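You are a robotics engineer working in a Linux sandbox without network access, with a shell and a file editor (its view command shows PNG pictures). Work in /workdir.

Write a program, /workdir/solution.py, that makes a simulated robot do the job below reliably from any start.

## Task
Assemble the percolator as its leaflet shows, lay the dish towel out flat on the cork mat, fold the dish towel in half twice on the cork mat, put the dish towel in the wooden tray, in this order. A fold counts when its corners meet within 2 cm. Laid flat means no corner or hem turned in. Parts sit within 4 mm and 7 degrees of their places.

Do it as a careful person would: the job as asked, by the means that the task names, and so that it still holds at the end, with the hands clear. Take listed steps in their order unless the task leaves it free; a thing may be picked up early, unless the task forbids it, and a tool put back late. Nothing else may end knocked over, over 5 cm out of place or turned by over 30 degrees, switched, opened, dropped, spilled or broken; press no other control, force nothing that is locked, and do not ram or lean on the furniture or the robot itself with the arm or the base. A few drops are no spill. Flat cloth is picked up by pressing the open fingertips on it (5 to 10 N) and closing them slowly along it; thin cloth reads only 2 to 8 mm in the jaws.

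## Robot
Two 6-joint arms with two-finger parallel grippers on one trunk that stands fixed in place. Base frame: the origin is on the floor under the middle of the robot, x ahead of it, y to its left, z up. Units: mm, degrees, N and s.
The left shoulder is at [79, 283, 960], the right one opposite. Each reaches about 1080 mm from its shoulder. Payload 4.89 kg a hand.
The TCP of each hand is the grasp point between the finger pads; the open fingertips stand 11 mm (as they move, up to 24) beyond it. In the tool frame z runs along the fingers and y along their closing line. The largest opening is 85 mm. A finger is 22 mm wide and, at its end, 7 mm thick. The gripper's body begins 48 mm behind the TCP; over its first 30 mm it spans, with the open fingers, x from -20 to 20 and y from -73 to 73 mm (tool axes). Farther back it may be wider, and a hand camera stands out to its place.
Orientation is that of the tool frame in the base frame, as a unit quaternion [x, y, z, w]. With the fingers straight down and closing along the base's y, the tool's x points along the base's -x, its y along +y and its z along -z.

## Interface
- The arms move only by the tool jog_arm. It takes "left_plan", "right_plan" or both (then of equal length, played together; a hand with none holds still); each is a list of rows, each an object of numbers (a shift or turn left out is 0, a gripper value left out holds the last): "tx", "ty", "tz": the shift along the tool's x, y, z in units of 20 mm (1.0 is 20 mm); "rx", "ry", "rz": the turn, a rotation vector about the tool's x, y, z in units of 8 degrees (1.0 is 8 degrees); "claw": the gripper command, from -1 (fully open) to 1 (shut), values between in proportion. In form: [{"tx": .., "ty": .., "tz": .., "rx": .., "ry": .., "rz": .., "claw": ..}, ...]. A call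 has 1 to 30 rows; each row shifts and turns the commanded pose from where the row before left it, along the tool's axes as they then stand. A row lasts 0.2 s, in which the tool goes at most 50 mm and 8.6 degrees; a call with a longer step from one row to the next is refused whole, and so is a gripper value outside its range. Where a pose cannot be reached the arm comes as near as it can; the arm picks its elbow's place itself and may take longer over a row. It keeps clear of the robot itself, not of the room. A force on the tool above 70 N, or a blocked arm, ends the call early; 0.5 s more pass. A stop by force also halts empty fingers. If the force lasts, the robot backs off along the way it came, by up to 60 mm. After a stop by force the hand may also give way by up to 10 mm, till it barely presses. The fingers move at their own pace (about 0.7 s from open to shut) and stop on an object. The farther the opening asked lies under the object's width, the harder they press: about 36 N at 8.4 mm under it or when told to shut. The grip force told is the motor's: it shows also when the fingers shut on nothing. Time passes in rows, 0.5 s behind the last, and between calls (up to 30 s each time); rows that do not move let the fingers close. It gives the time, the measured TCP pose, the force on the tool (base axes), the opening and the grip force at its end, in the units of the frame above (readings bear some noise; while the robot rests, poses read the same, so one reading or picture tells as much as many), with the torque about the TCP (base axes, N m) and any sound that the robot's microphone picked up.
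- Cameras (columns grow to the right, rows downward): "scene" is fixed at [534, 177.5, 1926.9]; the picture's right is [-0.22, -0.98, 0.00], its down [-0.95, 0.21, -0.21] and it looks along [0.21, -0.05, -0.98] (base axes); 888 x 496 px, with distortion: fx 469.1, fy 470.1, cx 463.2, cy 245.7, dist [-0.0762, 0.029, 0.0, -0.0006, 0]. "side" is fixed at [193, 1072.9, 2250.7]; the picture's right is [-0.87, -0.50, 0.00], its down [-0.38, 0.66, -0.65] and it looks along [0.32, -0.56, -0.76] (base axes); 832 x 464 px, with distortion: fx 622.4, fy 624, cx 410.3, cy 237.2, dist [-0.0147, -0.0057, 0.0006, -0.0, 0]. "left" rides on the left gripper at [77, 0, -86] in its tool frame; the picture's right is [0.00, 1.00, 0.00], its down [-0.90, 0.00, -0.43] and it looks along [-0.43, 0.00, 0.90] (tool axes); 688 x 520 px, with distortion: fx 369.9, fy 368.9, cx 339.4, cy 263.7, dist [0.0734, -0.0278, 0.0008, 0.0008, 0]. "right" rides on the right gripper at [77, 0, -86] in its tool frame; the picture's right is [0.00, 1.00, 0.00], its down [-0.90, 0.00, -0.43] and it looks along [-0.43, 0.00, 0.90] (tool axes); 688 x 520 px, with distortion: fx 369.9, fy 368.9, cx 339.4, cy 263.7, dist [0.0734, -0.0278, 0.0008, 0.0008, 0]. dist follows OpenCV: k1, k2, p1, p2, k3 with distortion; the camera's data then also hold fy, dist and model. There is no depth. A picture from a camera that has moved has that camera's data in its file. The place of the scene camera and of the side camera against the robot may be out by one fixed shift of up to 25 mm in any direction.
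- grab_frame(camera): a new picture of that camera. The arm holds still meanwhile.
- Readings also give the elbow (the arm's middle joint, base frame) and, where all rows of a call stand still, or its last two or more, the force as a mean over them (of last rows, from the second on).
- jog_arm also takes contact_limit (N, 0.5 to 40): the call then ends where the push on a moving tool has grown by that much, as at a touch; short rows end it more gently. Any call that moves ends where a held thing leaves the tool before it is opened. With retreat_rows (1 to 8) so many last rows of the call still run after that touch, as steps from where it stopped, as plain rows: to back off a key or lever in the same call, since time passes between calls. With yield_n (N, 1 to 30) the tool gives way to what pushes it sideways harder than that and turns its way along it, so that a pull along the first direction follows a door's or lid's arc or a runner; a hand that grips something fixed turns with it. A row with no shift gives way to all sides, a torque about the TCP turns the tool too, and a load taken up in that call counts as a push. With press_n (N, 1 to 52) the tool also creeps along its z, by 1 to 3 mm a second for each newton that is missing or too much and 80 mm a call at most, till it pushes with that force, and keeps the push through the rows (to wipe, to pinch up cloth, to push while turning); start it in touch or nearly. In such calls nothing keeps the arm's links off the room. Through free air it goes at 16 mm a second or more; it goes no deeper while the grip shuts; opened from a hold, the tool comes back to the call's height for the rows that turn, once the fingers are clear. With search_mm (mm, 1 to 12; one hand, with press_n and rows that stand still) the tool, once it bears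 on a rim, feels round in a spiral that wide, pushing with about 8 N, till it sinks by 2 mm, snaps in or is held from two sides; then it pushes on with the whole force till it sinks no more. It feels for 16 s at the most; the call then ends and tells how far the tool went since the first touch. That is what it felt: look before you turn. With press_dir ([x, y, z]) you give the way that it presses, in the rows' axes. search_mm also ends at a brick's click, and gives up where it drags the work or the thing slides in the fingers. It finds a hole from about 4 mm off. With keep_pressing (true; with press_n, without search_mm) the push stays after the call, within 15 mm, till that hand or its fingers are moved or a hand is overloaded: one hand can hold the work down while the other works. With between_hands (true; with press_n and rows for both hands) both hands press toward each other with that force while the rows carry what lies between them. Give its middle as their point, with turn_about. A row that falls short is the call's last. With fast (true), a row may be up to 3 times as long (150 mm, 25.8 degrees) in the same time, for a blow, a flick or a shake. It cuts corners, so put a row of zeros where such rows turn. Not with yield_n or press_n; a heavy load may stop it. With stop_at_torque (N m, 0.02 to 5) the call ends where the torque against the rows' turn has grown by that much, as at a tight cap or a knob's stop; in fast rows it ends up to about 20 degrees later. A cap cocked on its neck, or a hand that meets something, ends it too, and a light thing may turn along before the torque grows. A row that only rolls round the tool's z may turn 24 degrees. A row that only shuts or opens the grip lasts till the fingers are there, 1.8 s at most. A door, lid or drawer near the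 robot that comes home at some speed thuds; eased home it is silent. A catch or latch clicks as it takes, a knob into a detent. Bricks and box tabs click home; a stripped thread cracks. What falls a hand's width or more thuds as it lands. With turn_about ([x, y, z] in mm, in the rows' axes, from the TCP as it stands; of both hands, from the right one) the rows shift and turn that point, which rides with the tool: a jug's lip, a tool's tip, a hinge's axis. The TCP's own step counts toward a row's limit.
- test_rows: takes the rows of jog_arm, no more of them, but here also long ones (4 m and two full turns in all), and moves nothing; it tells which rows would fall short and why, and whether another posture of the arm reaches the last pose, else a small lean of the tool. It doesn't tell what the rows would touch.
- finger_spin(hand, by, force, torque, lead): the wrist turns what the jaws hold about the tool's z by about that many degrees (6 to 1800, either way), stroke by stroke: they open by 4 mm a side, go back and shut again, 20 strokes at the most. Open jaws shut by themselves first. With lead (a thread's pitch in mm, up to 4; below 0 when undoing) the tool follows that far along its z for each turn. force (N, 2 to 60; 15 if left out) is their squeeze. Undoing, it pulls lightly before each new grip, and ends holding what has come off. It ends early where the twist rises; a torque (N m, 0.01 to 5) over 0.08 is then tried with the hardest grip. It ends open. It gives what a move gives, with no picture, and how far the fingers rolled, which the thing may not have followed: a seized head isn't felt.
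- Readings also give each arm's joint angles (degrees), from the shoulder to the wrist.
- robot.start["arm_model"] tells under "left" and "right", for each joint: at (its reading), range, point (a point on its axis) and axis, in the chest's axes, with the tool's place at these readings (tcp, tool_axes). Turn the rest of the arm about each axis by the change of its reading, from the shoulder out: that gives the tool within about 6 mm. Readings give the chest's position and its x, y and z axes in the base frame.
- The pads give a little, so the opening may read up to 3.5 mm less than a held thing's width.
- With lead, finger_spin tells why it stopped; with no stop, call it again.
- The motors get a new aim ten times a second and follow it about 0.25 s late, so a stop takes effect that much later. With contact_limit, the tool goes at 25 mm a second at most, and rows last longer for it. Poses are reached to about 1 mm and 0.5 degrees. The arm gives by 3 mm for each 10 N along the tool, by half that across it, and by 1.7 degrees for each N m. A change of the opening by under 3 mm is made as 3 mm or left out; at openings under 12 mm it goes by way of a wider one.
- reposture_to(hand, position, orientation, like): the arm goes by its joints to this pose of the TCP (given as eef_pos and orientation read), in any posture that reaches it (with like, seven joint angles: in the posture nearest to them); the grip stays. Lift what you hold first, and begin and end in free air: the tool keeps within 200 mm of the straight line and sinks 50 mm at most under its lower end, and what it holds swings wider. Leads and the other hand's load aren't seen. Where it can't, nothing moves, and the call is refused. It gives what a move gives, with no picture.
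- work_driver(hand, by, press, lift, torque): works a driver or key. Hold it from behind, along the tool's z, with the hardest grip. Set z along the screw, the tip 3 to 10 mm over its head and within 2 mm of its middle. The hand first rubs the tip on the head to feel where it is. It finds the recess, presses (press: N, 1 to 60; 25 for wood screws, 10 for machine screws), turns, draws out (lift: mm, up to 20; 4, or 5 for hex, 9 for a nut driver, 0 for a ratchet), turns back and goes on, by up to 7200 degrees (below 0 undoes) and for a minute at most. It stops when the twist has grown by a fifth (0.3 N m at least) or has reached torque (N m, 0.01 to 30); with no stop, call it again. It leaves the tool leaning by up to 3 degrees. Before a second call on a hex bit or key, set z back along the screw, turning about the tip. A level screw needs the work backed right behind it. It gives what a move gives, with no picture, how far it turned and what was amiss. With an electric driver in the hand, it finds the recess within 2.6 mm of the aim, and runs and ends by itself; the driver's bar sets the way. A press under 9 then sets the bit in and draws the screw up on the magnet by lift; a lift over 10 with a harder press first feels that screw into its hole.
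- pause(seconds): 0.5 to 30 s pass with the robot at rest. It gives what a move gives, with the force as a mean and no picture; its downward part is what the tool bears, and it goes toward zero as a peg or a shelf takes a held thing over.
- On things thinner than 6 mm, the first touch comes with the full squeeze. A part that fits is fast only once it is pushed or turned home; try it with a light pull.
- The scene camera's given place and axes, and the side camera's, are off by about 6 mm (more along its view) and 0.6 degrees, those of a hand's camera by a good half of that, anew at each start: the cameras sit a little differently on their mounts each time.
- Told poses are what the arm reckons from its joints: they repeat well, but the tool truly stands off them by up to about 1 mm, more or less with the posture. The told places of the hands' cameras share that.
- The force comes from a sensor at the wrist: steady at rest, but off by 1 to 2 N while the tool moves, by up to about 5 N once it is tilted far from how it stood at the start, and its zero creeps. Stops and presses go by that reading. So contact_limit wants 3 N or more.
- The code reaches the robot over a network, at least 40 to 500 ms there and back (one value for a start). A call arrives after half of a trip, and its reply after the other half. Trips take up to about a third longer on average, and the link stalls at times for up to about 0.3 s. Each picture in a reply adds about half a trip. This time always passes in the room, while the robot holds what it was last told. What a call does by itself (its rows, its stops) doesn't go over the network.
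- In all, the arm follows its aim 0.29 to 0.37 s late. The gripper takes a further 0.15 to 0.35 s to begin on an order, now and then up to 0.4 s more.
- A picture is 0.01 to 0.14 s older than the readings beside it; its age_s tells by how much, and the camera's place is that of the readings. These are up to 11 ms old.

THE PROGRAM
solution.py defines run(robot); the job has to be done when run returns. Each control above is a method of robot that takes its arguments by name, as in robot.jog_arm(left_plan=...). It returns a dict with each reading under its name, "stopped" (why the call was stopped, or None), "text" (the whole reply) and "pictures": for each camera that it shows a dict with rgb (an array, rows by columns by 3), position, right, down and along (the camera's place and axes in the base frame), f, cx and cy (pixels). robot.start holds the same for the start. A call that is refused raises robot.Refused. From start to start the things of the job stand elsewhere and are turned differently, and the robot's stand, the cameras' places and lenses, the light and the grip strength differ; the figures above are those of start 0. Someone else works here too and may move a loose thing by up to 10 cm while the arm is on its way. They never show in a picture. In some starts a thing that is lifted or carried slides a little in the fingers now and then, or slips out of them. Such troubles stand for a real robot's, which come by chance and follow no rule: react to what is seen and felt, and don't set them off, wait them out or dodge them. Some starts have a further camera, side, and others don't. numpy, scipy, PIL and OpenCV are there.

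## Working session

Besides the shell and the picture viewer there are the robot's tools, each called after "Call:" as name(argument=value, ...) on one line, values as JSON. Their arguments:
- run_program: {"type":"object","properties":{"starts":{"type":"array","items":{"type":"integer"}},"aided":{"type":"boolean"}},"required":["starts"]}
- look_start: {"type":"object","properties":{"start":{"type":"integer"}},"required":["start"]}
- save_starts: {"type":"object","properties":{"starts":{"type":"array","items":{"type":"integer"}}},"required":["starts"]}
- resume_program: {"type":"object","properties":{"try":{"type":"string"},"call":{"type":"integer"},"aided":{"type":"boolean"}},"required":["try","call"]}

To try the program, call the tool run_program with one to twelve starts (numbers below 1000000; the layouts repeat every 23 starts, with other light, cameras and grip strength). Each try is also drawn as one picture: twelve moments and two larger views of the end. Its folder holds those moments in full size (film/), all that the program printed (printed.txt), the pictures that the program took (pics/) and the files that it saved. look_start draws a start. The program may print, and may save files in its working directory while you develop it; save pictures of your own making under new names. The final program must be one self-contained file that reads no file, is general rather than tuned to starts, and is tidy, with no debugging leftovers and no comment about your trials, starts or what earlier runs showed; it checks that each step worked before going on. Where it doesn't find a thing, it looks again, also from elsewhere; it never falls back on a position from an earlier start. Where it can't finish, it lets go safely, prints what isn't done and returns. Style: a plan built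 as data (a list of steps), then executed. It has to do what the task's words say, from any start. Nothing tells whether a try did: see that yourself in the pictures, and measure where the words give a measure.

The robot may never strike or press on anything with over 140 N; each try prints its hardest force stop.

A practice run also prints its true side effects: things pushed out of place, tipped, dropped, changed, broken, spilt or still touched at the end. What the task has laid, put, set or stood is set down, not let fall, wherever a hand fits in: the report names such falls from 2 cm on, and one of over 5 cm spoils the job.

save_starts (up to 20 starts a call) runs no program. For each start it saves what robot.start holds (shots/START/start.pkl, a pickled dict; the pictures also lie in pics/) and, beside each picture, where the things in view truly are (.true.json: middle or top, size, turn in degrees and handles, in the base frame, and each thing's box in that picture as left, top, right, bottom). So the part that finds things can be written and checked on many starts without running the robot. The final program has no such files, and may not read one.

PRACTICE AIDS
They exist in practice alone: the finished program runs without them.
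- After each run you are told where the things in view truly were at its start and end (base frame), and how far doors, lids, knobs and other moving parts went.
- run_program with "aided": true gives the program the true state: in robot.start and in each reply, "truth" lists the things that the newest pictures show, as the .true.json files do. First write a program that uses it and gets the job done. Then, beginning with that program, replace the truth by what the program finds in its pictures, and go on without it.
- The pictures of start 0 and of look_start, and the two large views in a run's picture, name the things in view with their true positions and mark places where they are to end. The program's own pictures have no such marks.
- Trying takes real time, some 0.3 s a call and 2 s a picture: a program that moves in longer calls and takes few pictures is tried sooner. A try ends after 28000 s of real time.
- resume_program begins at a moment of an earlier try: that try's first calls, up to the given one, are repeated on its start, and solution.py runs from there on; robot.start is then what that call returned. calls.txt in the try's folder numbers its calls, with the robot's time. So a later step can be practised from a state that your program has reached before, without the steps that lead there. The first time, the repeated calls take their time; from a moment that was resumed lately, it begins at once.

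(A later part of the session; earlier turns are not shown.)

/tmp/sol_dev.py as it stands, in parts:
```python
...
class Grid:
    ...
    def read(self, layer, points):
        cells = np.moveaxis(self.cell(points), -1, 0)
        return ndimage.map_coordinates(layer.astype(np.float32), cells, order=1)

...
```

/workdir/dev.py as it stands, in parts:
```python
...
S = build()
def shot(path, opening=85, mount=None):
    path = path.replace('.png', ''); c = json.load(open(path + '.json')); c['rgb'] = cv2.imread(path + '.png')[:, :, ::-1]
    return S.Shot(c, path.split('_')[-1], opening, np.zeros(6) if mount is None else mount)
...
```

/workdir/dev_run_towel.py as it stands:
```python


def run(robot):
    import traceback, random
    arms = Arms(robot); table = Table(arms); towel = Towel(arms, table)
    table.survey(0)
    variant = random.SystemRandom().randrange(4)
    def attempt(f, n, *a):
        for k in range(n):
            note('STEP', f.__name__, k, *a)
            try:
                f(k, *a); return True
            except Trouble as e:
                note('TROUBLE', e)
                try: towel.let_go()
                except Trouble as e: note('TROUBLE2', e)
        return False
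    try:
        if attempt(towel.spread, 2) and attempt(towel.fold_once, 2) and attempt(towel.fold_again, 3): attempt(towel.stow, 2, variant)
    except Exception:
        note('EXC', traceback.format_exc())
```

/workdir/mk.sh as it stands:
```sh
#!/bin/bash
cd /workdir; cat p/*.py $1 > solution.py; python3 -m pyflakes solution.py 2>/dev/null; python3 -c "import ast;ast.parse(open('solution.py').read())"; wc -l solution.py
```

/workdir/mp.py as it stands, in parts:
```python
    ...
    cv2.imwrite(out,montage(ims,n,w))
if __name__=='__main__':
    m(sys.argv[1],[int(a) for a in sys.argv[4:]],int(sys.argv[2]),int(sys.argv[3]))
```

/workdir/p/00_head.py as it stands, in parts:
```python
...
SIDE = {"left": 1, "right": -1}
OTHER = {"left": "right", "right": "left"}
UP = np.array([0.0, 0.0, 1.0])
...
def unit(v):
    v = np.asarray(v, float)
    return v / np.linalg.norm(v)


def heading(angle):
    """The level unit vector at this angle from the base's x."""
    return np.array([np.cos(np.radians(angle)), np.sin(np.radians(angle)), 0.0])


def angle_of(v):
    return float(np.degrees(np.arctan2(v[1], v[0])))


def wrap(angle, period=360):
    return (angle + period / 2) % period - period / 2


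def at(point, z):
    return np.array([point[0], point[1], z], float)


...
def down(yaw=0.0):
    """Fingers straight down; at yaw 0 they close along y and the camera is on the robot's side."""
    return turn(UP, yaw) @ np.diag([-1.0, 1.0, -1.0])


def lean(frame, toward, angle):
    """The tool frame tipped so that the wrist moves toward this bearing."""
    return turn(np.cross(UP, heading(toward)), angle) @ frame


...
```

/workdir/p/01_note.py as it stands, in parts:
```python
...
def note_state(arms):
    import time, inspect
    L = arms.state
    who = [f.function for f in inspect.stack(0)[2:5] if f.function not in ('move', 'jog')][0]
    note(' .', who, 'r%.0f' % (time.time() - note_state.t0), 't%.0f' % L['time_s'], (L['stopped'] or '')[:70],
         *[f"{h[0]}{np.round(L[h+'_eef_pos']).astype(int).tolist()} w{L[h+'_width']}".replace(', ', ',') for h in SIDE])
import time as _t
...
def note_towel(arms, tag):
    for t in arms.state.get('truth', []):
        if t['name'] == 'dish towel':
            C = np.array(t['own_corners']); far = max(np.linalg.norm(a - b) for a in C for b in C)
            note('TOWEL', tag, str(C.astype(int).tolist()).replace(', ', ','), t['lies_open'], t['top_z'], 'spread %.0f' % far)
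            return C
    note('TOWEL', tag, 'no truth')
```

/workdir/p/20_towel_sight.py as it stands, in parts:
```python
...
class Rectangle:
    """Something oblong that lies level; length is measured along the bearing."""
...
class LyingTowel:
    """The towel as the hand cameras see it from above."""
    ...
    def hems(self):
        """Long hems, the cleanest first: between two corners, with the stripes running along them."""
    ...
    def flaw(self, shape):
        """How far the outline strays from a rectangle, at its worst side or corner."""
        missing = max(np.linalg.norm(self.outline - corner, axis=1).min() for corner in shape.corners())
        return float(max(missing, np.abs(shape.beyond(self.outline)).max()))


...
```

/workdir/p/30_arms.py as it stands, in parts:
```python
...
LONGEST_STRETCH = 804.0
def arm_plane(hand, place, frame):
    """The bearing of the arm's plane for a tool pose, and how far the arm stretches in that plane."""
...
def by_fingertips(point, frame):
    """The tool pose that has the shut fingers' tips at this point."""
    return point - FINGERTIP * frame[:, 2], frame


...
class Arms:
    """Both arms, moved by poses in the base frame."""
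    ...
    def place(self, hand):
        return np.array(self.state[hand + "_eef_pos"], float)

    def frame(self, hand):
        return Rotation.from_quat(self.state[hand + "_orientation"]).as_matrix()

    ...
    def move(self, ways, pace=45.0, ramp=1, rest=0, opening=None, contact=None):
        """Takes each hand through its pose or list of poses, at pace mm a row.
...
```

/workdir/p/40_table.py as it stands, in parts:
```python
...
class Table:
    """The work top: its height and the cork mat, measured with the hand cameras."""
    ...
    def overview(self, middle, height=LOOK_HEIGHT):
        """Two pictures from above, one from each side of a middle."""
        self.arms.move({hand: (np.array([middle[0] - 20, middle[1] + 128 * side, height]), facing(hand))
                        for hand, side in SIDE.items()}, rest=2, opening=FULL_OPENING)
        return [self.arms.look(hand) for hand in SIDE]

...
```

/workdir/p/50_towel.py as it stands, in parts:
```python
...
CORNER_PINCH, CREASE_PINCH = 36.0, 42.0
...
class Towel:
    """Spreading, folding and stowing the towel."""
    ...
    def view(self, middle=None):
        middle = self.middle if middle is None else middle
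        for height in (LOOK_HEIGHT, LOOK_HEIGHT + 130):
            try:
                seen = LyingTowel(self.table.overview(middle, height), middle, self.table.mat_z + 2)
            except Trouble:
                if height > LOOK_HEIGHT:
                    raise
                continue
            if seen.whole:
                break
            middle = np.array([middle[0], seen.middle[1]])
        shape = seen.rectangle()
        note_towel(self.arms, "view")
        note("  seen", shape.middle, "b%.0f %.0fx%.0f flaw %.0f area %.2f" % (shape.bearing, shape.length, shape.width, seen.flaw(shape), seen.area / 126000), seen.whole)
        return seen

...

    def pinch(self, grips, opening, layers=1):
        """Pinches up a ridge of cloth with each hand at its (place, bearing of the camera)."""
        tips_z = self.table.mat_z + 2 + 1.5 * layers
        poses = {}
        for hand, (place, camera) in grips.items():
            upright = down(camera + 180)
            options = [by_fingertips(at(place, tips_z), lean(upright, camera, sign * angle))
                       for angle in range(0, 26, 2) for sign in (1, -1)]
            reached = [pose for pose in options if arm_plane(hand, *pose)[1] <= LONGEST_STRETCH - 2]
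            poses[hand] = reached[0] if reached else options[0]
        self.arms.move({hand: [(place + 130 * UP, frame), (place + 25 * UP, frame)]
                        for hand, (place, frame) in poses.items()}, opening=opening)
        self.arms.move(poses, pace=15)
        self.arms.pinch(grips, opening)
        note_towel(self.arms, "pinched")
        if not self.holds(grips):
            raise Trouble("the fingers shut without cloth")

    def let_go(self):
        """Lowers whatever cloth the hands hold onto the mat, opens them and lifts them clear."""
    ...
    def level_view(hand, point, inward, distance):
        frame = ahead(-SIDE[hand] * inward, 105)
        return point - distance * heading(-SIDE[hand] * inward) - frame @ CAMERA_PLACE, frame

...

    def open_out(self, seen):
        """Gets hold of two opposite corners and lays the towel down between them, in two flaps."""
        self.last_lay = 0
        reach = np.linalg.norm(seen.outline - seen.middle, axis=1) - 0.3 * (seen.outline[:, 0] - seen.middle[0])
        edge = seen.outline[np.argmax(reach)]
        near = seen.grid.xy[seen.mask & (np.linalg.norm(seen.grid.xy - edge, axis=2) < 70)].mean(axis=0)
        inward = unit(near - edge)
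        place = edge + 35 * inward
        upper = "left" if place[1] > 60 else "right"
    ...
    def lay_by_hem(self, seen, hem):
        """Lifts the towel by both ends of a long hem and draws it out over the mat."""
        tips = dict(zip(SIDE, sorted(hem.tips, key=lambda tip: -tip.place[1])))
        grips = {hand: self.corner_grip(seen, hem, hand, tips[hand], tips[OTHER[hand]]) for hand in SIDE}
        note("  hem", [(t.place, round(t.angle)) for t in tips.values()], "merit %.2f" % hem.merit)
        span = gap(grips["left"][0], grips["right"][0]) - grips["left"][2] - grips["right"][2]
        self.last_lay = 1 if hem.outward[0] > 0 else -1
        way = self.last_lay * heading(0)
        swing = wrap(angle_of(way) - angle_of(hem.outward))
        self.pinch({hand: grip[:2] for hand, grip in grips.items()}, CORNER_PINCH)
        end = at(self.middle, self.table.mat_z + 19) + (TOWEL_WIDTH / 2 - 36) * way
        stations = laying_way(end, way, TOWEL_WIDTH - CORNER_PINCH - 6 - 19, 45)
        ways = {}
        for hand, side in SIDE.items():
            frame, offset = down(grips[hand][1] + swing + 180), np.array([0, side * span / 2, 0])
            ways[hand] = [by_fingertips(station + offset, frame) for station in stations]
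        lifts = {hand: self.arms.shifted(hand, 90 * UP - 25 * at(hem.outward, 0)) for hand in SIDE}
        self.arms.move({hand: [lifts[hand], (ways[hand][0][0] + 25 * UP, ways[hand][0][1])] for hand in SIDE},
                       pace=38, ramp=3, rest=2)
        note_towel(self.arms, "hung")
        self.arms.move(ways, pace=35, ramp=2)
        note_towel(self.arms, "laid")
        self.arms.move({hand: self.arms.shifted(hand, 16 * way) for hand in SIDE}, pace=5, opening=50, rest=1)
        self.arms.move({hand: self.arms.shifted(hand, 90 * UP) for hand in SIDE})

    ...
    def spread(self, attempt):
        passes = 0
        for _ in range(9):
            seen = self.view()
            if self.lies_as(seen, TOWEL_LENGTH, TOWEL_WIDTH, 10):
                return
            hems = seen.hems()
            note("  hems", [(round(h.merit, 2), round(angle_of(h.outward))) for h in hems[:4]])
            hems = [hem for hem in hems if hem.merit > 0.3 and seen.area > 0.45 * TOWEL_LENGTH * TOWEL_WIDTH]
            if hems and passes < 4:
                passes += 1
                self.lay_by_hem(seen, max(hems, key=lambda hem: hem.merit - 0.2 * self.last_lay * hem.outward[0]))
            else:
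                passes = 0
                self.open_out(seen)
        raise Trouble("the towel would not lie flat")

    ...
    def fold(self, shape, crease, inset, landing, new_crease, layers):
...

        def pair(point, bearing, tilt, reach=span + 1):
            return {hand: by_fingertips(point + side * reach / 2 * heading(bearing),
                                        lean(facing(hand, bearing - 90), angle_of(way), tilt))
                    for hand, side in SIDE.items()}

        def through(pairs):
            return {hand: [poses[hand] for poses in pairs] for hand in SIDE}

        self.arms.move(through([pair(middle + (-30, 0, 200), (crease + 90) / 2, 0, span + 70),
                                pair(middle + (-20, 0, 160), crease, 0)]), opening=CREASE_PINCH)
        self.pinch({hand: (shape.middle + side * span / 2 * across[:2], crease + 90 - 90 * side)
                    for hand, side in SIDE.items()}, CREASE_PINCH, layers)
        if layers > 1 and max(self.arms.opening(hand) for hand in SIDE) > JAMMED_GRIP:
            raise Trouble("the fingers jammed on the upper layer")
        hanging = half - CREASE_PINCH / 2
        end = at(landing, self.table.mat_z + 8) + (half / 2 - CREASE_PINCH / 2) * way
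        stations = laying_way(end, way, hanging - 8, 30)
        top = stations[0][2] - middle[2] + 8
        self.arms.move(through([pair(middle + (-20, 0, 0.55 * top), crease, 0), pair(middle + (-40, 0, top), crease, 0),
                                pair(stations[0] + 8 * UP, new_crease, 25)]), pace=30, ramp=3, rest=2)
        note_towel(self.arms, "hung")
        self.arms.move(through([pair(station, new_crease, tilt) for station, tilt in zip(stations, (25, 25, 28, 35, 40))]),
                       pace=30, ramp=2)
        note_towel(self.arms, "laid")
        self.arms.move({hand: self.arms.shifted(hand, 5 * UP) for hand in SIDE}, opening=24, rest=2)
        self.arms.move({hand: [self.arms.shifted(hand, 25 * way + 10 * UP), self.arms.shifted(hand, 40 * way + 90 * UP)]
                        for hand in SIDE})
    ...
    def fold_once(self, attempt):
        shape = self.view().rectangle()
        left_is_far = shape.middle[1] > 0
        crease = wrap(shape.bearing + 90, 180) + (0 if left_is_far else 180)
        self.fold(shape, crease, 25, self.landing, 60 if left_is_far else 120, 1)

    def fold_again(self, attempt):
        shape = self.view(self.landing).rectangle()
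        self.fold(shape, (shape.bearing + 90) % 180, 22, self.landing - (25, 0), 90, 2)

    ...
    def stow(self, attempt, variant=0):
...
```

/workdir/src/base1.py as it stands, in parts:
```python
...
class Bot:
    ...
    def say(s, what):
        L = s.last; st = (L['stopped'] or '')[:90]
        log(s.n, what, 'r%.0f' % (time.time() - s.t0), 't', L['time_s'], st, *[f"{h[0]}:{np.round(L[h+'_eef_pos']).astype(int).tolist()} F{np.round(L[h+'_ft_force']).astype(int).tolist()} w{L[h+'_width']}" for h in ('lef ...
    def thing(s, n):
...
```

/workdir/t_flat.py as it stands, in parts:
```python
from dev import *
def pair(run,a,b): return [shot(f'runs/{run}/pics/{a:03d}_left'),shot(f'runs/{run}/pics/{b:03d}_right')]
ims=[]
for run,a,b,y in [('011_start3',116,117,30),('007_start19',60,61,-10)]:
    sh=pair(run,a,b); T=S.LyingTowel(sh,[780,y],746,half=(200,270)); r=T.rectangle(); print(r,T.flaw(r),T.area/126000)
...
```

```bash
cd /workdir && cat > mock.py <<'E'
from dev import *
from scipy.spatial.transform import Rotation as Rot
class Fake:
    class Refused(Exception): pass
    def __init__(s):
        s.p={'left':np.array([580.,356,1070]),'right':np.array([549.,-114,1072])}; s.R={h:S.down() for h in s.p}; s.w={h:85. for h in s.p}; s.t=0; s.worst={}; s.start=s.state(); s.held=3.
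    def state(s):
        d={'stopped':None,'time_s':s.t}
        for h in s.p: d[h+'_eef_pos']=s.p[h].tolist(); d[h+'_orientation']=Rot.from_matrix(s.R[h]).as_quat().tolist(); d[h+'_width']=s.w[h]; d[h+'_ft_force']=[0,0,0]
        return d
    def jog_arm(s,left_plan=None,right_plan=None,**k):
        n=len(left_plan or right_plan); assert n<=30
        for i in range(n):
            for h,pl in (('left',left_plan),('right',right_plan)):
                if not pl: continue
                r=pl[i]; t=20*np.array([r.get(a,0) for a in('tx','ty','tz')]); q=8*np.array([r.get(a,0) for a in('rx','ry','rz')])
                assert np.linalg.norm(t)<=50 and np.linalg.norm(q)<=8.6,(t,q)
                s.p[h]=s.p[h]+s.R[h]@t; s.R[h]=s.R[h]@Rot.from_rotvec(q,degrees=True).as_matrix()
                if 'claw' in r: s.w[h]=max((1-r['claw'])*42.5,s.held)
                b,st=S.arm_plane(h,s.p[h],s.R[h]); ax=S.heading(b+90); d5=S.unit(np.cross(s.R[h][:,2],ax))
                roll=np.degrees(np.arctan2(np.cross(d5,-s.R[h][:,0])@-s.R[h][:,2],d5@-s.R[h][:,0]))
                for nm,v in (('roll',abs(roll)),('stretch',st),('-stretch',-st),('-sing',-np.linalg.norm(np.cross(s.R[h][:,2],ax)))): s.worst[h[0]+nm]=round(max(s.worst.get(h[0]+nm,-1e9),v),2)
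            s.worst['-gap']=round(max(s.worst.get('-gap',-1e9),-np.linalg.norm(s.p['left']-s.p['right'])))
        s.t+=n*.2+.5; return s.state()
    def report(s,tag): print(tag,'t%.0f'%s.t,{k:float(v) for k,v in s.worst.items()}); s.worst={}
S.note_state=lambda a:None; S.note_towel=lambda a,t:None
if __name__=='__main__':
  def pair(run,a,b): return [shot(f'runs/{run}/pics/{a:03d}_left'),shot(f'runs/{run}/pics/{b:03d}_right')]
  flat=S.LyingTowel(pair('011_start3',111,112),[780,30],746); print(flat.rectangle(),flat.flaw(flat.rectangle()),[round(h.merit,2) for h in flat.hems()])
  part=S.LyingTowel(pair('007_start19',60,61),[780,30],746); print([(round(h.merit,2),h.outward) for h in part.hems()])
  S.note=lambda *a:None
  for my in (-110,90):
    r=Fake(); A=S.Arms(r); A.look=lambda h:None; T=S.Table(A); T.mat=S.Rectangle(np.array([810.,my]),0,400,560); T.mat_z=744; W=S.Towel(A,T)
    ov=lambda m=None: T.overview(W.middle if m is None else m)
    ov(); r.report('overview')
    def low(hand):
        g=S.at(A.place(S.OTHER[hand]),1020)
        for i,d in ((35,400),(55,300),(15,300)): A.move({hand:W.level_view(hand,g,i,d)},opening=85)
        return g
    W.lowest_corner=low
    W.open_out(part); r.report('open_out'); ov()
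    for hem in flat.hems()[:2]+part.hems()[:1]: W.lay_by_hem(flat,hem); ov(); r.report('hem')
    class V:
        def __init__(s,*a): s.r=S.Rectangle(*a)
        def rectangle(s): return s.r
    W.view=lambda m=None:(ov(m),V(W.middle,90,420,300))[1]; W.fold_once(0); r.report('fold1')
    W.view=lambda m=None:(ov(m),V(W.landing,60 if my>50 else -60,300,210))[1]; W.fold_again(0); r.report('fold2')
    T.find_tray=lambda:S.Rectangle(np.array([790.,my-423]),0,285,225)
    W.view=lambda m=None:(ov(m),V(W.landing-(25,0),90,210,150))[1]
    for v in range(4): W.stow(0,v); r.report('stow%d'%v)
    W.let_go()
E
python3 mock.py
```

```text
Rectangle(middle=array([772.22, 162.94]), bearing=np.float64(-0.780312921965546), length=np.float64(280.48550063756096), width=np.float64(135.28314970825087)) 71.609539603193 []
[(np.float64(0.78), array([-1.,  0.])), (0.57, array([-1.  , -0.08])), (0.51, array([0.99, 0.14])), (0.38, array([ 1.  , -0.09])), (np.float64(-0.13), array([-0.65, -0.76])), (np.float64(-0.14), array([0.65, 0.76])), (-0.14, array([-1.  ,  0.09])), (-0.16, array([-0.79,  0.62])), (-0.16, array([ 0.79, -0.62])), (np.float64(-0.19), array([0.71, 0.7 ])), (np.float64(-0.19), array([-0.71, -0.7 ])), (-0.47, array([1.  , 0.08])), (-0.52, array([-0.99, -0.14])), (np.float64(-0.55), array([1., 0.]))]
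overview t3 {'lroll': 66.83, 'lstretch': 802.52, 'l-stretch': -555.34, 'l-sing': -1.0, 'rroll': 89.71, 'rstretch': 708.24, 'r-stretch': -589.51, 'r-sing': -1.0, '-gap': -256.0}
open_out t49 {'lroll': 107.9, 'lstretch': 803.65, 'l-stretch': -289.95, 'l-sing': -0.53, 'rroll': 102.81, 'rstretch': 786.11, 'r-stretch': -251.9, 'r-sing': -0.33, '-gap': -270.0}
hem t75 {'lroll': 113.42, 'lstretch': 802.74, 'l-stretch': -480.37, 'l-sing': -0.98, 'rroll': 98.76, 'rstretch': 800.63, 'r-stretch': -387.54, 'r-sing': -1.0, '-gap': -256.0}
fold1 t94 {'lroll': 66.83, 'lstretch': 802.52, 'l-stretch': -680.55, 'l-sing': -0.9, 'rroll': 171.28, 'rstretch': 803.68, 'r-stretch': -708.24, 'r-sing': -0.98, '-gap': -217.0}
fold2 t112 {'lroll': 127.86, 'lstretch': 801.58, 'l-stretch': -521.95, 'l-sing': -0.92, 'rroll': 103.43, 'rstretch': 788.03, 'r-stretch': -414.83, 'r-sing': -0.99, '-gap': -145.0}
stow0 t138 {'lroll': 85.74, 'lstretch': 792.34, 'l-stretch': -550.16, 'l-sing': -0.96, 'rroll': 105.97, 'rstretch': 732.4, 'r-stretch': -451.06, 'r-sing': -0.99, '-gap': -182.0}
stow1 t166 {'lroll': 85.74, 'lstretch': 792.34, 'l-stretch': -566.65, 'l-sing': -1.0, 'rroll': 105.62, 'rstretch': 745.38, 'r-stretch': -465.33, 'r-sing': -0.99, '-gap': -256.0}
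stow2 t195 {'lroll': 85.74, 'lstretch': 792.34, 'l-stretch': -566.65, 'l-sing': -1.0, 'rroll': 111.41, 'rstretch': 779.24, 'r-stretch': -465.33, 'r-sing': -0.99, '-gap': -256.0}
stow3 t224 {'lroll': 85.74, 'lstretch': 792.34, 'l-stretch': -566.65, 'l-sing': -1.0, 'rroll': 112.35, 'rstretch': 739.05, 'r-stretch': -465.33, 'r-sing': -0.99, '-gap': -256.0}
overview t3 {'lroll': 80.95, 'lstretch': 733.45, 'l-stretch': -553.69, 'l-sing': -1.0, 'rroll': 74.23, 'rstretch': 763.87, 'r-stretch': -597.1, 'r-sing': -1.0, '-gap': -256.0}
open_out t49 {'lroll': 114.94, 'lstretch': 789.47, 'l-stretch': -264.75, 'l-sing': -0.38, 'rroll': 98.53, 'rstretch': 802.57, 'r-stretch': -269.22, 'r-sing': -0.51, '-gap': -270.0}
hem t75 {'lroll': 104.51, 'lstretch': 803.89, 'l-stretch': -399.54, 'l-sing': -1.0, 'rroll': 104.58, 'rstretch': 801.5, 'r-stretch': -447.27, 'r-sing': -0.99, '-gap': -256.0}
fold1 t94 {'lroll': 164.24, 'lstretch': 802.87, 'l-stretch': -472.1, 'l-sing': -0.96, 'rroll': 74.23, 'rstretch': 763.87, 'r-stretch': -513.23, 'r-sing': -0.81, '-gap': -218.0}
fold2 t112 {'lroll': 107.0, 'lstretch': 758.23, 'l-stretch': -463.95, 'l-sing': -0.97, 'rroll': 133.49, 'rstretch': 802.1, 'r-stretch': -463.95, 'r-sing': -0.87, '-gap': -145.0}
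stow0 t138 {'lroll': 106.57, 'lstretch': 758.23, 'l-stretch': -495.98, 'l-sing': -0.98, 'rroll': 112.42, 'rstretch': 770.32, 'r-stretch': -460.27, 'r-sing': -0.98, '-gap': -182.0}
stow1 t166 {'lroll': 106.57, 'lstretch': 758.23, 'l-stretch': -544.56, 'l-sing': -1.0, 'rroll': 111.96, 'rstretch': 784.2, 'r-stretch': -460.27, 'r-sing': -1.0, '-gap': -256.0}
stow2 t194 {'lroll': 106.57, 'lstretch': 758.23, 'l-stretch': -544.56, 'l-sing': -1.0, 'rroll': 94.1, 'rstretch': 786.6, 'r-stretch': -460.27, 'r-sing': -1.0, '-gap': -256.0}
stow3 t223 {'lroll': 106.57, 'lstretch': 758.23, 'l-stretch': -544.56, 'l-sing': -1.0, 'rroll': 94.28, 'rstretch': 783.22, 'r-stretch': -460.27, 'r-sing': -1.0, '-gap': -256.0}
```

```bash
cd /workdir && python3 - <<'E'
s=open('p/50_towel.py').read()
a=s.index('    def pinch(self, grips'); b=s.index("        self.arms.move({hand: [(place + 130 * UP, frame)")
s=s[:a]+'''    def pinch(self, grips, opening, layers=1, side_by_side=False):
        """Pinches up a ridge of cloth with each hand at its (place, bearing of the camera).

        A hand that cannot reach upright leans about its closing line, so that both fingertips bear.
        Hands that work side by side lean alike.
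        """
        tips_z = self.table.mat_z + 2 + 1.5 * layers

        def pose(hand, angle):
            place, camera = grips[hand]
            return by_fingertips(at(place, tips_z), lean(down(camera + 180), 180 + wrap(camera - 180, 180), angle))

        def least_lean(hand):
            angles = sorted(range(-24, 25, 2), key=abs)
            return next((a for a in angles if arm_plane(hand, *pose(hand, a))[1] <= LONGEST_STRETCH - 2), 0)

        leans = {hand: least_lean(hand) for hand in grips}
        poses = {hand: pose(hand, max(leans.values()) if side_by_side else leans[hand]) for hand in grips}
'''+s[b:]
a=s.index('        def pair(point, bearing, tilt'); b=s.index("        if layers > 1 and")
s=s[:a]+'''        cameras = {hand: 90 - 90 * side for hand, side in SIDE.items()}
        if span > 200:
            cameras = dict.fromkeys(SIDE, 180 if across[0] > 0 else 0)

        def pair(point, bearing, tilt, reach=span + 1):
            return {hand: by_fingertips(point + side * reach / 2 * heading(bearing),
                                        lean(down(bearing + cameras[hand] + 180), angle_of(way), tilt))
                    for hand, side in SIDE.items()}

        def through(pairs):
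            return {hand: [poses[hand] for poses in pairs] for hand in SIDE}

        self.arms.move(through([pair(middle + (-30, 0, 200), (crease + 90) / 2, 0, span + 70),
                                pair(middle + (-30, 0, 160), crease, 0, span + 20)]), opening=CREASE_PINCH)
        self.pinch({hand: (shape.middle + side * span / 2 * across[:2], crease + cameras[hand])
                    for hand, side in SIDE.items()}, CREASE_PINCH, layers, side_by_side=True)
'''+s[b:]
a=s.index("        self.arms.move(through([pair(middle + (-20, 0, 0.55"); b=s.index('        note_towel(self.arms, "hung")\n        self.arms.move(through')
s=s[:a]+'''        raised = middle + (-45, 0, top)
        carry = [pair(raised + part * (stations[0] + 8 * UP - raised), crease + part * (new_crease - crease), 25 * part)
                 for part in np.linspace(0, 1, 5)]
        self.arms.move(through([pair(middle + (-25, 0, 0.55 * top), crease, 0)] + carry), pace=30, ramp=3, rest=2)
'''+s[b:]
open('p/50_towel.py','w').write(s)
E
sed -i "s/pair('011_start3',111,112)/pair('011_start3',107,108)/" mock.py; python3 mock.py | cut -c1-230 | grep -v stow; ./mk.sh dev_run_towel.py
```

```text
Rectangle(middle=array([774.83,  28.26]), bearing=np.float64(-88.73066732280705), length=np.float64(416.981946914176), width=np.float64(291.88932761369176)) 9.832300853350151 [1.0, 0.99, -0.69, -0.7]
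[(np.float64(0.78), array([-1.,  0.])), (0.57, array([-1.  , -0.08])), (0.51, array([0.99, 0.14])), (0.38, array([ 1.  , -0.09])), (np.float64(-0.13), array([-0.65, -0.76])), (np.float64(-0.14), array([0.65, 0.76])), (-0.14, array
overview t3 {'lroll': 66.83, 'lstretch': 802.52, 'l-stretch': -555.34, 'l-sing': -1.0, 'rroll': 89.71, 'rstretch': 708.24, 'r-stretch': -589.51, 'r-sing': -1.0, '-gap': -256.0}
open_out t49 {'lroll': 107.9, 'lstretch': 803.65, 'l-stretch': -289.95, 'l-sing': -0.53, 'rroll': 102.81, 'rstretch': 786.11, 'r-stretch': -251.9, 'r-sing': -0.33, '-gap': -270.0}
hem t76 {'lroll': 112.12, 'lstretch': 803.09, 'l-stretch': -480.37, 'l-sing': -0.98, 'rroll': 98.76, 'rstretch': 803.57, 'r-stretch': -387.54, 'r-sing': -1.0, '-gap': -256.0}
hem t100 {'lroll': 114.39, 'lstretch': 802.53, 'l-stretch': -635.79, 'l-sing': -1.0, 'rroll': 98.1, 'rstretch': 784.71, 'r-stretch': -534.25, 'r-sing': -1.0, '-gap': -256.0}
hem t124 {'lroll': 112.77, 'lstretch': 802.52, 'l-stretch': -578.66, 'l-sing': -1.0, 'rroll': 95.42, 'rstretch': 803.64, 'r-stretch': -487.5, 'r-sing': -1.0, '-gap': -256.0}
fold1 t144 {'lroll': 66.83, 'lstretch': 802.52, 'l-stretch': -679.27, 'l-sing': -0.9, 'rroll': 89.71, 'rstretch': 803.68, 'r-stretch': -708.24, 'r-sing': -0.98, '-gap': -249.0}
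fold2 t165 {'lroll': 128.07, 'lstretch': 802.22, 'l-stretch': -521.95, 'l-sing': -0.91, 'rroll': 84.58, 'rstretch': 796.87, 'r-stretch': -414.83, 'r-sing': -0.99, '-gap': -166.0}
overview t3 {'lroll': 80.95, 'lstretch': 733.45, 'l-stretch': -553.69, 'l-sing': -1.0, 'rroll': 74.23, 'rstretch': 763.87, 'r-stretch': -597.1, 'r-sing': -1.0, '-gap': -256.0}
open_out t49 {'lroll': 114.94, 'lstretch': 789.47, 'l-stretch': -264.75, 'l-sing': -0.38, 'rroll': 98.53, 'rstretch': 802.57, 'r-stretch': -269.22, 'r-sing': -0.51, '-gap': -270.0}
hem t75 {'lroll': 99.53, 'lstretch': 800.55, 'l-stretch': -399.54, 'l-sing': -1.0, 'rroll': 103.09, 'rstretch': 803.57, 'r-stretch': -447.27, 'r-sing': -0.99, '-gap': -256.0}
hem t99 {'lroll': 95.57, 'lstretch': 777.89, 'l-stretch': -555.76, 'l-sing': -1.0, 'rroll': 104.63, 'rstretch': 801.16, 'r-stretch': -585.81, 'r-sing': -1.0, '-gap': -256.0}
hem t123 {'lroll': 102.98, 'lstretch': 802.18, 'l-stretch': -512.81, 'l-sing': -1.0, 'rroll': 103.84, 'rstretch': 803.4, 'r-stretch': -546.82, 'r-sing': -1.0, '-gap': -256.0}
fold1 t144 {'lroll': 80.95, 'lstretch': 802.87, 'l-stretch': -472.1, 'l-sing': -0.96, 'rroll': 74.23, 'rstretch': 763.87, 'r-stretch': -513.23, 'r-sing': -0.81, '-gap': -249.0}
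fold2 t164 {'lroll': 77.74, 'lstretch': 758.23, 'l-stretch': -463.95, 'l-sing': -0.96, 'rroll': 133.49, 'rstretch': 799.77, 'r-stretch': -463.95, 'r-sing': -0.83, '-gap': -166.0}
1102 solution.py
```

```bash
cd /workdir && sed -i 's/attempt(towel.spread, 2)/attempt(towel.spread, 2)/' dev_run_towel.py && sed -i 's/for _ in range(9):/for _ in range(6):/' p/50_towel.py && ./mk.sh dev_run_towel.py
```

```text
1102 solution.py
```

Call:
run_program(starts=[0,1,3,6,8,19,20,22], aided=true)

```text
start 0: the program ran to its end; ended at 111 s after 57 calls; force stops 0; side effects: none; picture: runs/015_start0/film.png
truly, at the start (base frame, mm): coffee pot middle [943.0, 353.0, 797.0], turned -134.0 degrees; pump stem middle [707.0, 452.0, 804.0], turned -167.0 degrees; coffee basket middle [647.0, 350.0, 758.0], turned 124.0 degrees; spreader plate middle [749.0, 311.0, 746.0], turned 102.0 degrees; coffee pot lid middle [830.0, 506.0, 759.0], turned 168.0 degrees; dish towel middle [829.0, 22.0, 765.0], its own corners [[726.0, 111.0, 750.0], [790.0, 33.0, 745.0], [949.0, -56.0, 747.0], [806.0, -34.0, 760.0]], 20% lying open; cork mat top [810.0, -10.0, 744.0], turned -90.0 degrees; wooden tray top [790.0, -433.0, 746.0], turned -90.0 degrees
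truly, at the end (base frame, mm): coffee pot middle [943.0, 353.0, 797.0], turned -134.0 degrees; pump stem middle [707.0, 452.0, 804.0], turned -167.0 degrees; coffee basket middle [647.0, 350.0, 758.0], turned 124.0 degrees; spreader plate middle [749.0, 311.0, 746.0], turned 102.0 degrees; coffee pot lid middle [830.0, 506.0, 759.0], turned 168.0 degrees; dish towel middle [779.0, -95.0, 769.0], its own corners [[708.0, -147.0, 755.0], [815.0, -103.0, 769.0], [806.0, -102.0, 745.0], [721.0, -114.0, 745.0]], 12% lying open; wooden tray top [790.0, -433.0, 746.0], turned -90.0 degrees; wooden tray middle [790.0, -433.0, 757.0], turned -90.0 degrees; percolator leaflet middle [1141.0, 152.0, 873.0], turned -90.0 degrees

start 1: the program crashed; ended at 4 s after 3 calls; force stops 0; side effects: none; picture: runs/015_start1/film.png
truly, at the start (base frame, mm): coffee pot middle [945.0, 334.0, 797.0], turned 3.0 degrees; pump stem middle [669.0, 419.0, 804.0], turned -92.0 degrees; coffee basket middle [661.0, 321.0, 758.0], turned -96.0 degrees; spreader plate middle [808.0, 314.0, 746.0], turned 24.0 degrees; coffee pot lid middle [780.0, 451.0, 759.0], turned 84.0 degrees; dish towel middle [820.0, -47.0, 766.0], its own corners [[691.0, 6.0, 745.0], [785.0, -42.0, 745.0], [925.0, -106.0, 748.0], [745.0, -94.0, 747.0]], 22% lying open; cork mat top [810.0, -10.0, 744.0], turned -90.0 degrees; wooden tray top [790.0, -433.0, 746.0], turned -90.0 degrees
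truly, at the end (base frame, mm): coffee pot middle [945.0, 334.0, 797.0], turned 3.0 degrees; pump stem middle [669.0, 419.0, 804.0], turned -92.0 degrees; coffee basket middle [661.0, 321.0, 758.0], turned -96.0 degrees; spreader plate middle [808.0, 314.0, 746.0], turned 24.0 degrees; coffee pot lid middle [780.0, 451.0, 759.0], turned 84.0 degrees; dish towel middle [820.0, -47.0, 766.0], its own corners [[691.0, 6.0, 745.0], [785.0, -42.0, 745.0], [925.0, -106.0, 748.0], [745.0, -94.0, 747.0]], 22% lying open; cork mat top [810.0, -10.0, 744.0], turned -90.0 degrees; wooden tray top [790.0, -433.0, 746.0], turned -90.0 degrees; percolator leaflet middle [1134.0, 160.0, 873.0], turned -90.0 degrees
Traceback (most recent call last):
  File "solution.py", line 1087, in run
    table.survey(0)
    ~~~~~~~~~~~~^^^
  File "solution.py", line 685, in survey
    raise Trouble("no cork is in view")
<run_path>.Trouble: no cork is in view

start 3: the program ran to its end; ended at 126 s after 57 calls; force stops 0; side effects: none; picture: runs/015_start3/film.png
truly, at the start (base frame, mm): coffee pot middle [936.0, 387.0, 797.0], turned 5.0 degrees; pump stem middle [652.0, 421.0, 804.0], turned -82.0 degrees; coffee basket middle [737.0, 534.0, 758.0], turned 100.0 degrees; spreader plate middle [745.0, 384.0, 746.0], turned -94.0 degrees; coffee pot lid middle [851.0, 510.0, 759.0], turned 159.0 degrees; dish towel middle [794.0, 7.0, 770.0], its own corners [[665.0, 28.0, 749.0], [755.0, -4.0, 745.0], [913.0, 19.0, 745.0], [748.0, 23.0, 808.0]], 15% lying open; cork mat top [810.0, 40.0, 744.0], turned -90.0 degrees; wooden tray top [790.0, -383.0, 746.0], turned -90.0 degrees
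truly, at the end (base frame, mm): coffee pot middle [936.0, 387.0, 797.0], turned 5.0 degrees; pump stem middle [652.0, 421.0, 804.0], turned -82.0 degrees; coffee basket middle [737.0, 534.0, 758.0], turned 100.0 degrees; spreader plate middle [745.0, 384.0, 746.0], turned -94.0 degrees; coffee pot lid middle [851.0, 510.0, 759.0], turned 159.0 degrees; dish towel middle [778.0, -75.0, 766.0], its own corners [[776.0, -91.0, 747.0], [768.0, -66.0, 746.0], [821.0, -166.0, 751.0], [796.0, -117.0, 771.0]], 14% lying open; cork mat top [810.0, 40.0, 744.0], turned -90.0 degrees; wooden tray top [790.0, -383.0, 746.0], turned -90.0 degrees; wooden tray middle [790.0, -383.0, 757.0], turned -90.0 degrees; percolator leaflet middle [1130.0, 199.0, 873.0], turned -89.0 degrees

start 6: the program ran to its end; ended at 146 s after 72 calls; force stops 0; side effects: dish towel is still touched; picture: runs/015_start6/film.png
truly, at the start (base frame, mm): coffee pot middle [899.0, 437.0, 797.0], turned -101.0 degrees; pump stem middle [676.0, 582.0, 804.0], turned -84.0 degrees; coffee basket middle [639.0, 445.0, 758.0], turned -157.0 degrees; spreader plate middle [767.0, 464.0, 746.0], turned -75.0 degrees; coffee pot lid middle [815.0, 593.0, 759.0], turned -112.0 degrees; dish towel middle [844.0, 106.0, 765.0], its own corners [[732.0, 153.0, 745.0], [829.0, 112.0, 746.0], [974.0, 81.0, 747.0], [798.0, 33.0, 745.0]], 19% lying open; cork mat top [810.0, 90.0, 744.0], turned -90.0 degrees; wooden tray top [790.0, -333.0, 746.0], turned -90.0 degrees
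truly, at the end (base frame, mm): coffee pot middle [899.0, 437.0, 797.0], turned -101.0 degrees; pump stem middle [676.0, 582.0, 804.0], turned -84.0 degrees; coffee basket middle [639.0, 445.0, 758.0], turned -157.0 degrees; spreader plate middle [767.0, 464.0, 746.0], turned -75.0 degrees; coffee pot lid middle [815.0, 593.0, 759.0], turned -112.0 degrees; dish towel middle [796.0, -31.0, 793.0], its own corners [[830.0, -32.0, 745.0], [835.0, -26.0, 745.0], [771.0, -57.0, 874.0], [714.0, -41.0, 745.0]], 14% lying open; cork mat top [810.0, 90.0, 744.0], turned -90.0 degrees; wooden tray top [790.0, -333.0, 746.0], turned -90.0 degrees; wooden tray middle [790.0, -333.0, 757.0], turned -90.0 degrees; percolator leaflet middle [1134.0, 285.0, 873.0], turned -92.0 degrees

start 8: the program ran to its end; ended at 125 s after 58 calls; force stops 0; side effects: none; picture: runs/015_start8/film.png
truly, at the start (base frame, mm): coffee pot middle [930.0, 506.0, 797.0], turned 98.0 degrees; pump stem middle [640.0, 559.0, 804.0], turned 67.0 degrees; coffee basket middle [625.0, 428.0, 758.0], turned 107.0 degrees; spreader plate middle [761.0, 447.0, 746.0], turned 117.0 degrees; coffee pot lid middle [767.0, 607.0, 759.0], turned 120.0 degrees; dish towel middle [803.0, 45.0, 768.0], its own corners [[675.0, 40.0, 762.0], [774.0, 29.0, 755.0], [961.0, 14.0, 750.0], [798.0, -50.0, 745.0]], 20% lying open; cork mat top [810.0, 90.0, 744.0], turned -90.0 degrees; wooden tray top [790.0, -333.0, 746.0], turned -90.0 degrees
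truly, at the end (base frame, mm): coffee pot middle [930.0, 506.0, 797.0], turned 98.0 degrees; pump stem middle [640.0, 559.0, 804.0], turned 67.0 degrees; coffee basket middle [625.0, 428.0, 758.0], turned 107.0 degrees; spreader plate middle [761.0, 447.0, 746.0], turned 117.0 degrees; coffee pot lid middle [767.0, 607.0, 759.0], turned 120.0 degrees; dish towel middle [793.0, -33.0, 769.0], its own corners [[676.0, 24.0, 765.0], [767.0, -28.0, 746.0], [850.0, -71.0, 745.0], [772.0, -70.0, 749.0]], 14% lying open; cork mat top [810.0, 90.0, 744.0], turned -90.0 degrees; wooden tray top [790.0, -333.0, 746.0], turned -90.0 degrees; wooden tray middle [790.0, -333.0, 757.0], turned -90.0 degrees; percolator leaflet middle [1132.0, 267.0, 873.0], turned -87.0 degrees

start 19: the program ran to its end; ended at 97 s after 56 calls; force stops 0; side effects: none; picture: runs/015_start19/film.png
truly, at the start (base frame, mm): coffee pot middle [858.0, 249.0, 797.0], turned 108.0 degrees; pump stem middle [668.0, 326.0, 804.0], turned 173.0 degrees; coffee basket middle [675.0, 232.0, 758.0], turned -76.0 degrees; spreader plate middle [774.0, 409.0, 746.0], turned -66.0 degrees; coffee pot lid middle [889.0, 416.0, 759.0], turned -15.0 degrees; dish towel middle [772.0, -157.0, 765.0], its own corners [[637.0, -138.0, 745.0], [733.0, -147.0, 745.0], [889.0, -113.0, 751.0], [722.0, -259.0, 745.0]], 24% lying open; cork mat top [810.0, -110.0, 744.0], turned -90.0 degrees; wooden tray top [790.0, -533.0, 746.0], turned -90.0 degrees; wooden tray middle [790.0, -533.0, 757.0], turned -90.0 degrees
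truly, at the end (base frame, mm): coffee pot middle [858.0, 249.0, 797.0], turned 108.0 degrees; pump stem middle [668.0, 326.0, 804.0], turned 173.0 degrees; coffee basket middle [675.0, 232.0, 758.0], turned -76.0 degrees; spreader plate middle [774.0, 409.0, 746.0], turned -66.0 degrees; coffee pot lid middle [889.0, 416.0, 759.0], turned -15.0 degrees; dish towel middle [773.0, -226.0, 764.0], its own corners [[779.0, -287.0, 767.0], [854.0, -195.0, 748.0], [776.0, -290.0, 745.0], [831.0, -185.0, 745.0]], 18% lying open; cork mat top [810.0, -110.0, 744.0], turned -90.0 degrees; wooden tray top [790.0, -533.0, 746.0], turned -90.0 degrees; wooden tray middle [790.0, -533.0, 757.0], turned -90.0 degrees; percolator leaflet middle [1138.0, 50.0, 873.0], turned -88.0 degrees

start 20: the program crashed; ended at 4 s after 3 calls; force stops 0; side effects: none; picture: runs/015_start20/film.png
truly, at the start (base frame, mm): coffee pot middle [921.0, 246.0, 797.0], turned 171.0 degrees; pump stem middle [646.0, 258.0, 804.0], turned 145.0 degrees; coffee basket middle [693.0, 419.0, 758.0], turned 180.0 degrees; spreader plate middle [791.0, 263.0, 746.0], turned -178.0 degrees; coffee pot lid middle [823.0, 399.0, 759.0], turned -81.0 degrees; dish towel middle [843.0, -179.0, 764.0], its own corners [[759.0, -91.0, 766.0], [816.0, -155.0, 745.0], [962.0, -236.0, 747.0], [794.0, -278.0, 745.0]], 21% lying open; cork mat top [810.0, -110.0, 744.0], turned -90.0 degrees; wooden tray top [790.0, -533.0, 746.0], turned -90.0 degrees
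truly, at the end (base frame, mm): coffee pot middle [921.0, 246.0, 797.0], turned 171.0 degrees; pump stem middle [646.0, 258.0, 804.0], turned 145.0 degrees; coffee basket middle [693.0, 419.0, 758.0], turned 180.0 degrees; spreader plate middle [791.0, 263.0, 746.0], turned -178.0 degrees; coffee pot lid middle [823.0, 399.0, 759.0], turned -81.0 degrees; dish towel middle [843.0, -179.0, 764.0], its own corners [[759.0, -91.0, 766.0], [816.0, -155.0, 745.0], [962.0, -236.0, 747.0], [794.0, -278.0, 745.0]], 21% lying open; cork mat top [810.0, -110.0, 744.0], turned -90.0 degrees; wooden tray top [790.0, -533.0, 746.0], turned -90.0 degrees; percolator leaflet middle [1129.0, 108.0, 873.0], turned -89.0 degrees
Traceback (most recent call last):
  File "solution.py", line 1087, in run
    table.survey(0)
    ~~~~~~~~~~~~^^^
  File "solution.py", line 685, in survey
    raise Trouble("no cork is in view")
<run_path>.Trouble: no cork is in view

start 22: the program crashed; ended at 4 s after 3 calls; force stops 0; side effects: none; picture: runs/015_start22/film.png
truly, at the start (base frame, mm): coffee pot middle [882.0, 229.0, 797.0], turned 106.0 degrees; pump stem middle [617.0, 334.0, 804.0], turned -80.0 degrees; coffee basket middle [652.0, 215.0, 758.0], turned -70.0 degrees; spreader plate middle [748.0, 235.0, 746.0], turned -85.0 degrees; coffee pot lid middle [742.0, 381.0, 759.0], turned -107.0 degrees; dish towel middle [827.0, -103.0, 766.0], its own corners [[710.0, -32.0, 745.0], [797.0, -85.0, 745.0], [928.0, -149.0, 753.0], [749.0, -133.0, 745.0]], 21% lying open; cork mat top [810.0, -110.0, 744.0], turned -90.0 degrees; wooden tray top [790.0, -533.0, 746.0], turned -90.0 degrees
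truly, at the end (base frame, mm): coffee pot middle [882.0, 229.0, 797.0], turned 106.0 degrees; pump stem middle [617.0, 334.0, 804.0], turned -80.0 degrees; coffee basket middle [652.0, 215.0, 758.0], turned -70.0 degrees; spreader plate middle [748.0, 235.0, 746.0], turned -85.0 degrees; coffee pot lid middle [742.0, 381.0, 759.0], turned -107.0 degrees; dish towel middle [827.0, -103.0, 766.0], its own corners [[710.0, -32.0, 745.0], [797.0, -85.0, 745.0], [928.0, -149.0, 753.0], [749.0, -133.0, 745.0]], 21% lying open; cork mat top [810.0, -110.0, 744.0], turned -90.0 degrees; wooden tray top [790.0, -533.0, 746.0], turned -90.0 degrees; percolator leaflet middle [1134.0, 71.0, 873.0], turned -92.0 degrees
Traceback (most recent call last):
  File "solution.py", line 1087, in run
    table.survey(0)
    ~~~~~~~~~~~~^^^
  File "solution.py", line 685, in survey
    raise Trouble("no cork is in view")
<run_path>.Trouble: no cork is in view
```

```bash
cd /workdir; ls runs | tail -8
```

```text
015_start0
015_start1
015_start19
015_start20
015_start22
015_start3
015_start6
015_start8
```

```bash
cd /workdir; for n in 0 1 20 22; do echo "## $n"; grep -v "^ \." runs/015_start$n/log.txt | cut -c1-200; done; for n in 3 6 8 19; do echo "## $n"; grep -E "^(TROUBLE|cork|mat|EXC)|tip|span|hanging" runs/015_start$n/log.txt | cut -c1-200; done; grep "^ \." runs/015_start0/log.txt | cut -c1-150 | head -30
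```

```text
## 0
cork 737.0 0.4712385673974588
mat 0.88 [806.  -11.7] -0.5 737.0
calibrate [ -0.    0.1   0.1   1.5   1.6  -3.8  -0.4  -0.3  -0.2  -2.4   1.3  -7.3 744.6] 776 [0.1 0.3]
calibrate [ -0.    0.1   0.1   1.6   1.6  -3.9  -0.4  -0.3  -0.2  -2.4   1.2  -7.3 744.6] 749 [0.1 0.3]
mat 1.0 [810.4  -9.9] 0.0 744.5940435604987
STEP spread 0
TOWEL view [[726,111,750],[790,33,745],[949,-56,747],[806,-34,760]] 0.2 812.0 spread 279
  seen [821.7  15.5] b-20 247x108 flaw 36 area 0.19 True
  hems []
TROUBLE the hanging towel's lowest corner was not found
STEP spread 1
TOWEL view [[742,92,758],[808,-44,770],[802,27,745],[895,1,745]] 0.14 818.0 spread 178
  seen [792.7   0.6] b-13 179x103 flaw 24 area 0.14 True
  hems []
TROUBLE the hanging towel's lowest corner was not found
## 1
cork 830.0 0.14440624854031409
## 20
cork 764.0 0.04487384307801954
## 22
cork 878.0 0.1252009561022286
## 3
cork 746.0 0.19140149788270774
mat 0.83 [813.5  38.3] 0.5 746.0
mat 1.0 [810.7  39.2] 0.0 743.8264206017429
TROUBLE the hanging towel's lowest corner was not found
TROUBLE the hanging towel's lowest corner was not found
## 6
cork 740.0 0.4551289057712593
mat 0.69 [807.9  89.2] 0.5 740.0
mat 1.0 [810.8  90.7] 0.0 743.7546656851544
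TROUBLE the hanging towel's lowest corner was not found
  tip [ 825.2   18.3 1338.8] miss 6.1 3
  tip [ 840.3   26.3 1343.1] miss 2.8 4
TOWEL hanging [[705,-16,1499],[782,37,1411],[839,20,1342],[814,20,1440]] 0.1 1532.0 spread 210
  span 146
TROUBLE the hanging towel's lowest corner was not found
## 8
cork 737.0 0.15318433605483034
mat 0.83 [810.9  90.9] -0.5 737.0
mat 0.98 [809.9  89.9] 0.0 744.1584286397248
TROUBLE the hanging towel's lowest corner was not found
TROUBLE the hanging towel's lowest corner was not found
## 19
cork 743.0 0.6085063610639343
mat 0.84 [ 810.9 -111.6] -0.5 743.0
mat 0.97 [ 809.9 -111.3] 0.0 743.8429129922989
TROUBLE the hanging towel's lowest corner was not found
TROUBLE the hanging towel's lowest corner was not found
 . overview r4 t3  l[770,128,1090] w85.3 r[770,-128,1090] w85.3
 . survey r29 t11  l[724,210,894] w85.3 r[724,-233,894] w85.3
 . survey r36 t14  l[650,178,868] w85.3 r[650,-201,868] w85.3
 . survey r43 t16  l[738,178,958] w85.3 r[737,-202,959] w85.3
 . survey r50 t19  l[724,146,895] w85.3 r[724,-170,894] w85.3
 . overview r66 t27  l[763,72,1090] w85.3 r[762,-182,1090] w85.3
 . open_out r74 t30  l[731,72,894] w65.3 r[631,-434,1045] w65.3
 . open_out r76 t31  l[732,71,804] w65.3 r[630,-434,1045] w65.3
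 . open_out r95 t34 stopped in row 2 (left hand): the force on the tool changed by as much l[732,72,762] w65.3 r[631,-434,1044] w65.3
 . pinch r179 t44  l[733,72,768] w6.1 r[631,-434,1045] w65.3
 . hang_up r263 t50  l[785,-11,1494] w4.8 r[506,-203,1176] w65.3
 . lowest_corner r283 t52  l[785,-11,1494] w4.8 r[510,-204,1176] w85.3
 . lowest_corner r315 t54  l[785,-11,1494] w4.8 r[649,-205,1240] w85.3
 . lowest_corner r357 t56  l[785,-11,1494] w4.8 r[556,-73,1241] w85.3
 . lowest_corner r392 t58  l[785,-11,1494] w4.8 r[646,-150,1240] w85.3
 . lowest_corner r422 t60  l[785,-11,1494] w4.8 r[607,-94,1241] w85.3
 . lower r510 t66  l[783,43,791] w4.8 r[784,-185,791] w85.3
 . grip r531 t68  l[783,43,790] w44.9 r[784,-186,791] w45.2
 . let_go r547 t70  l[784,43,914] w44.9 r[783,-186,914] w45.2
 . overview r553 t71  l[762,73,1090] w84.7 r[762,-184,1090] w85.3
 . open_out r566 t75  l[632,325,1044] w64.9 r[732,12,894] w65.3
 . open_out r571 t76  l[632,325,1044] w64.9 r[730,11,805] w65.3
 . open_out r592 t79 stopped in row 2 (right hand): the force on the tool changed by as muc l[633,325,1044] w64.9 r[732,11,772] w65.3
 . pinch r660 t86  l[632,325,1044] w64.9 r[732,11,775] w6.8
 . hang_up r739 t92  l[506,184,1177] w64.9 r[785,-9,1496] w5.4
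 . lowest_corner r754 t93  l[510,184,1176] w85.3 r[785,-9,1496] w5.4
 . lowest_corner r780 t95  l[649,184,1290] w85.3 r[785,-9,1496] w5.4
 . lowest_corner r810 t98  l[556,52,1290] w85.3 r[785,-10,1496] w5.4
 . lowest_corner r839 t100  l[647,130,1290] w85.3 r[785,-9,1496] w5.4
 . lowest_corner r864 t102  l[607,74,1290] w85.3 r[785,-10,1496] w5.4
```

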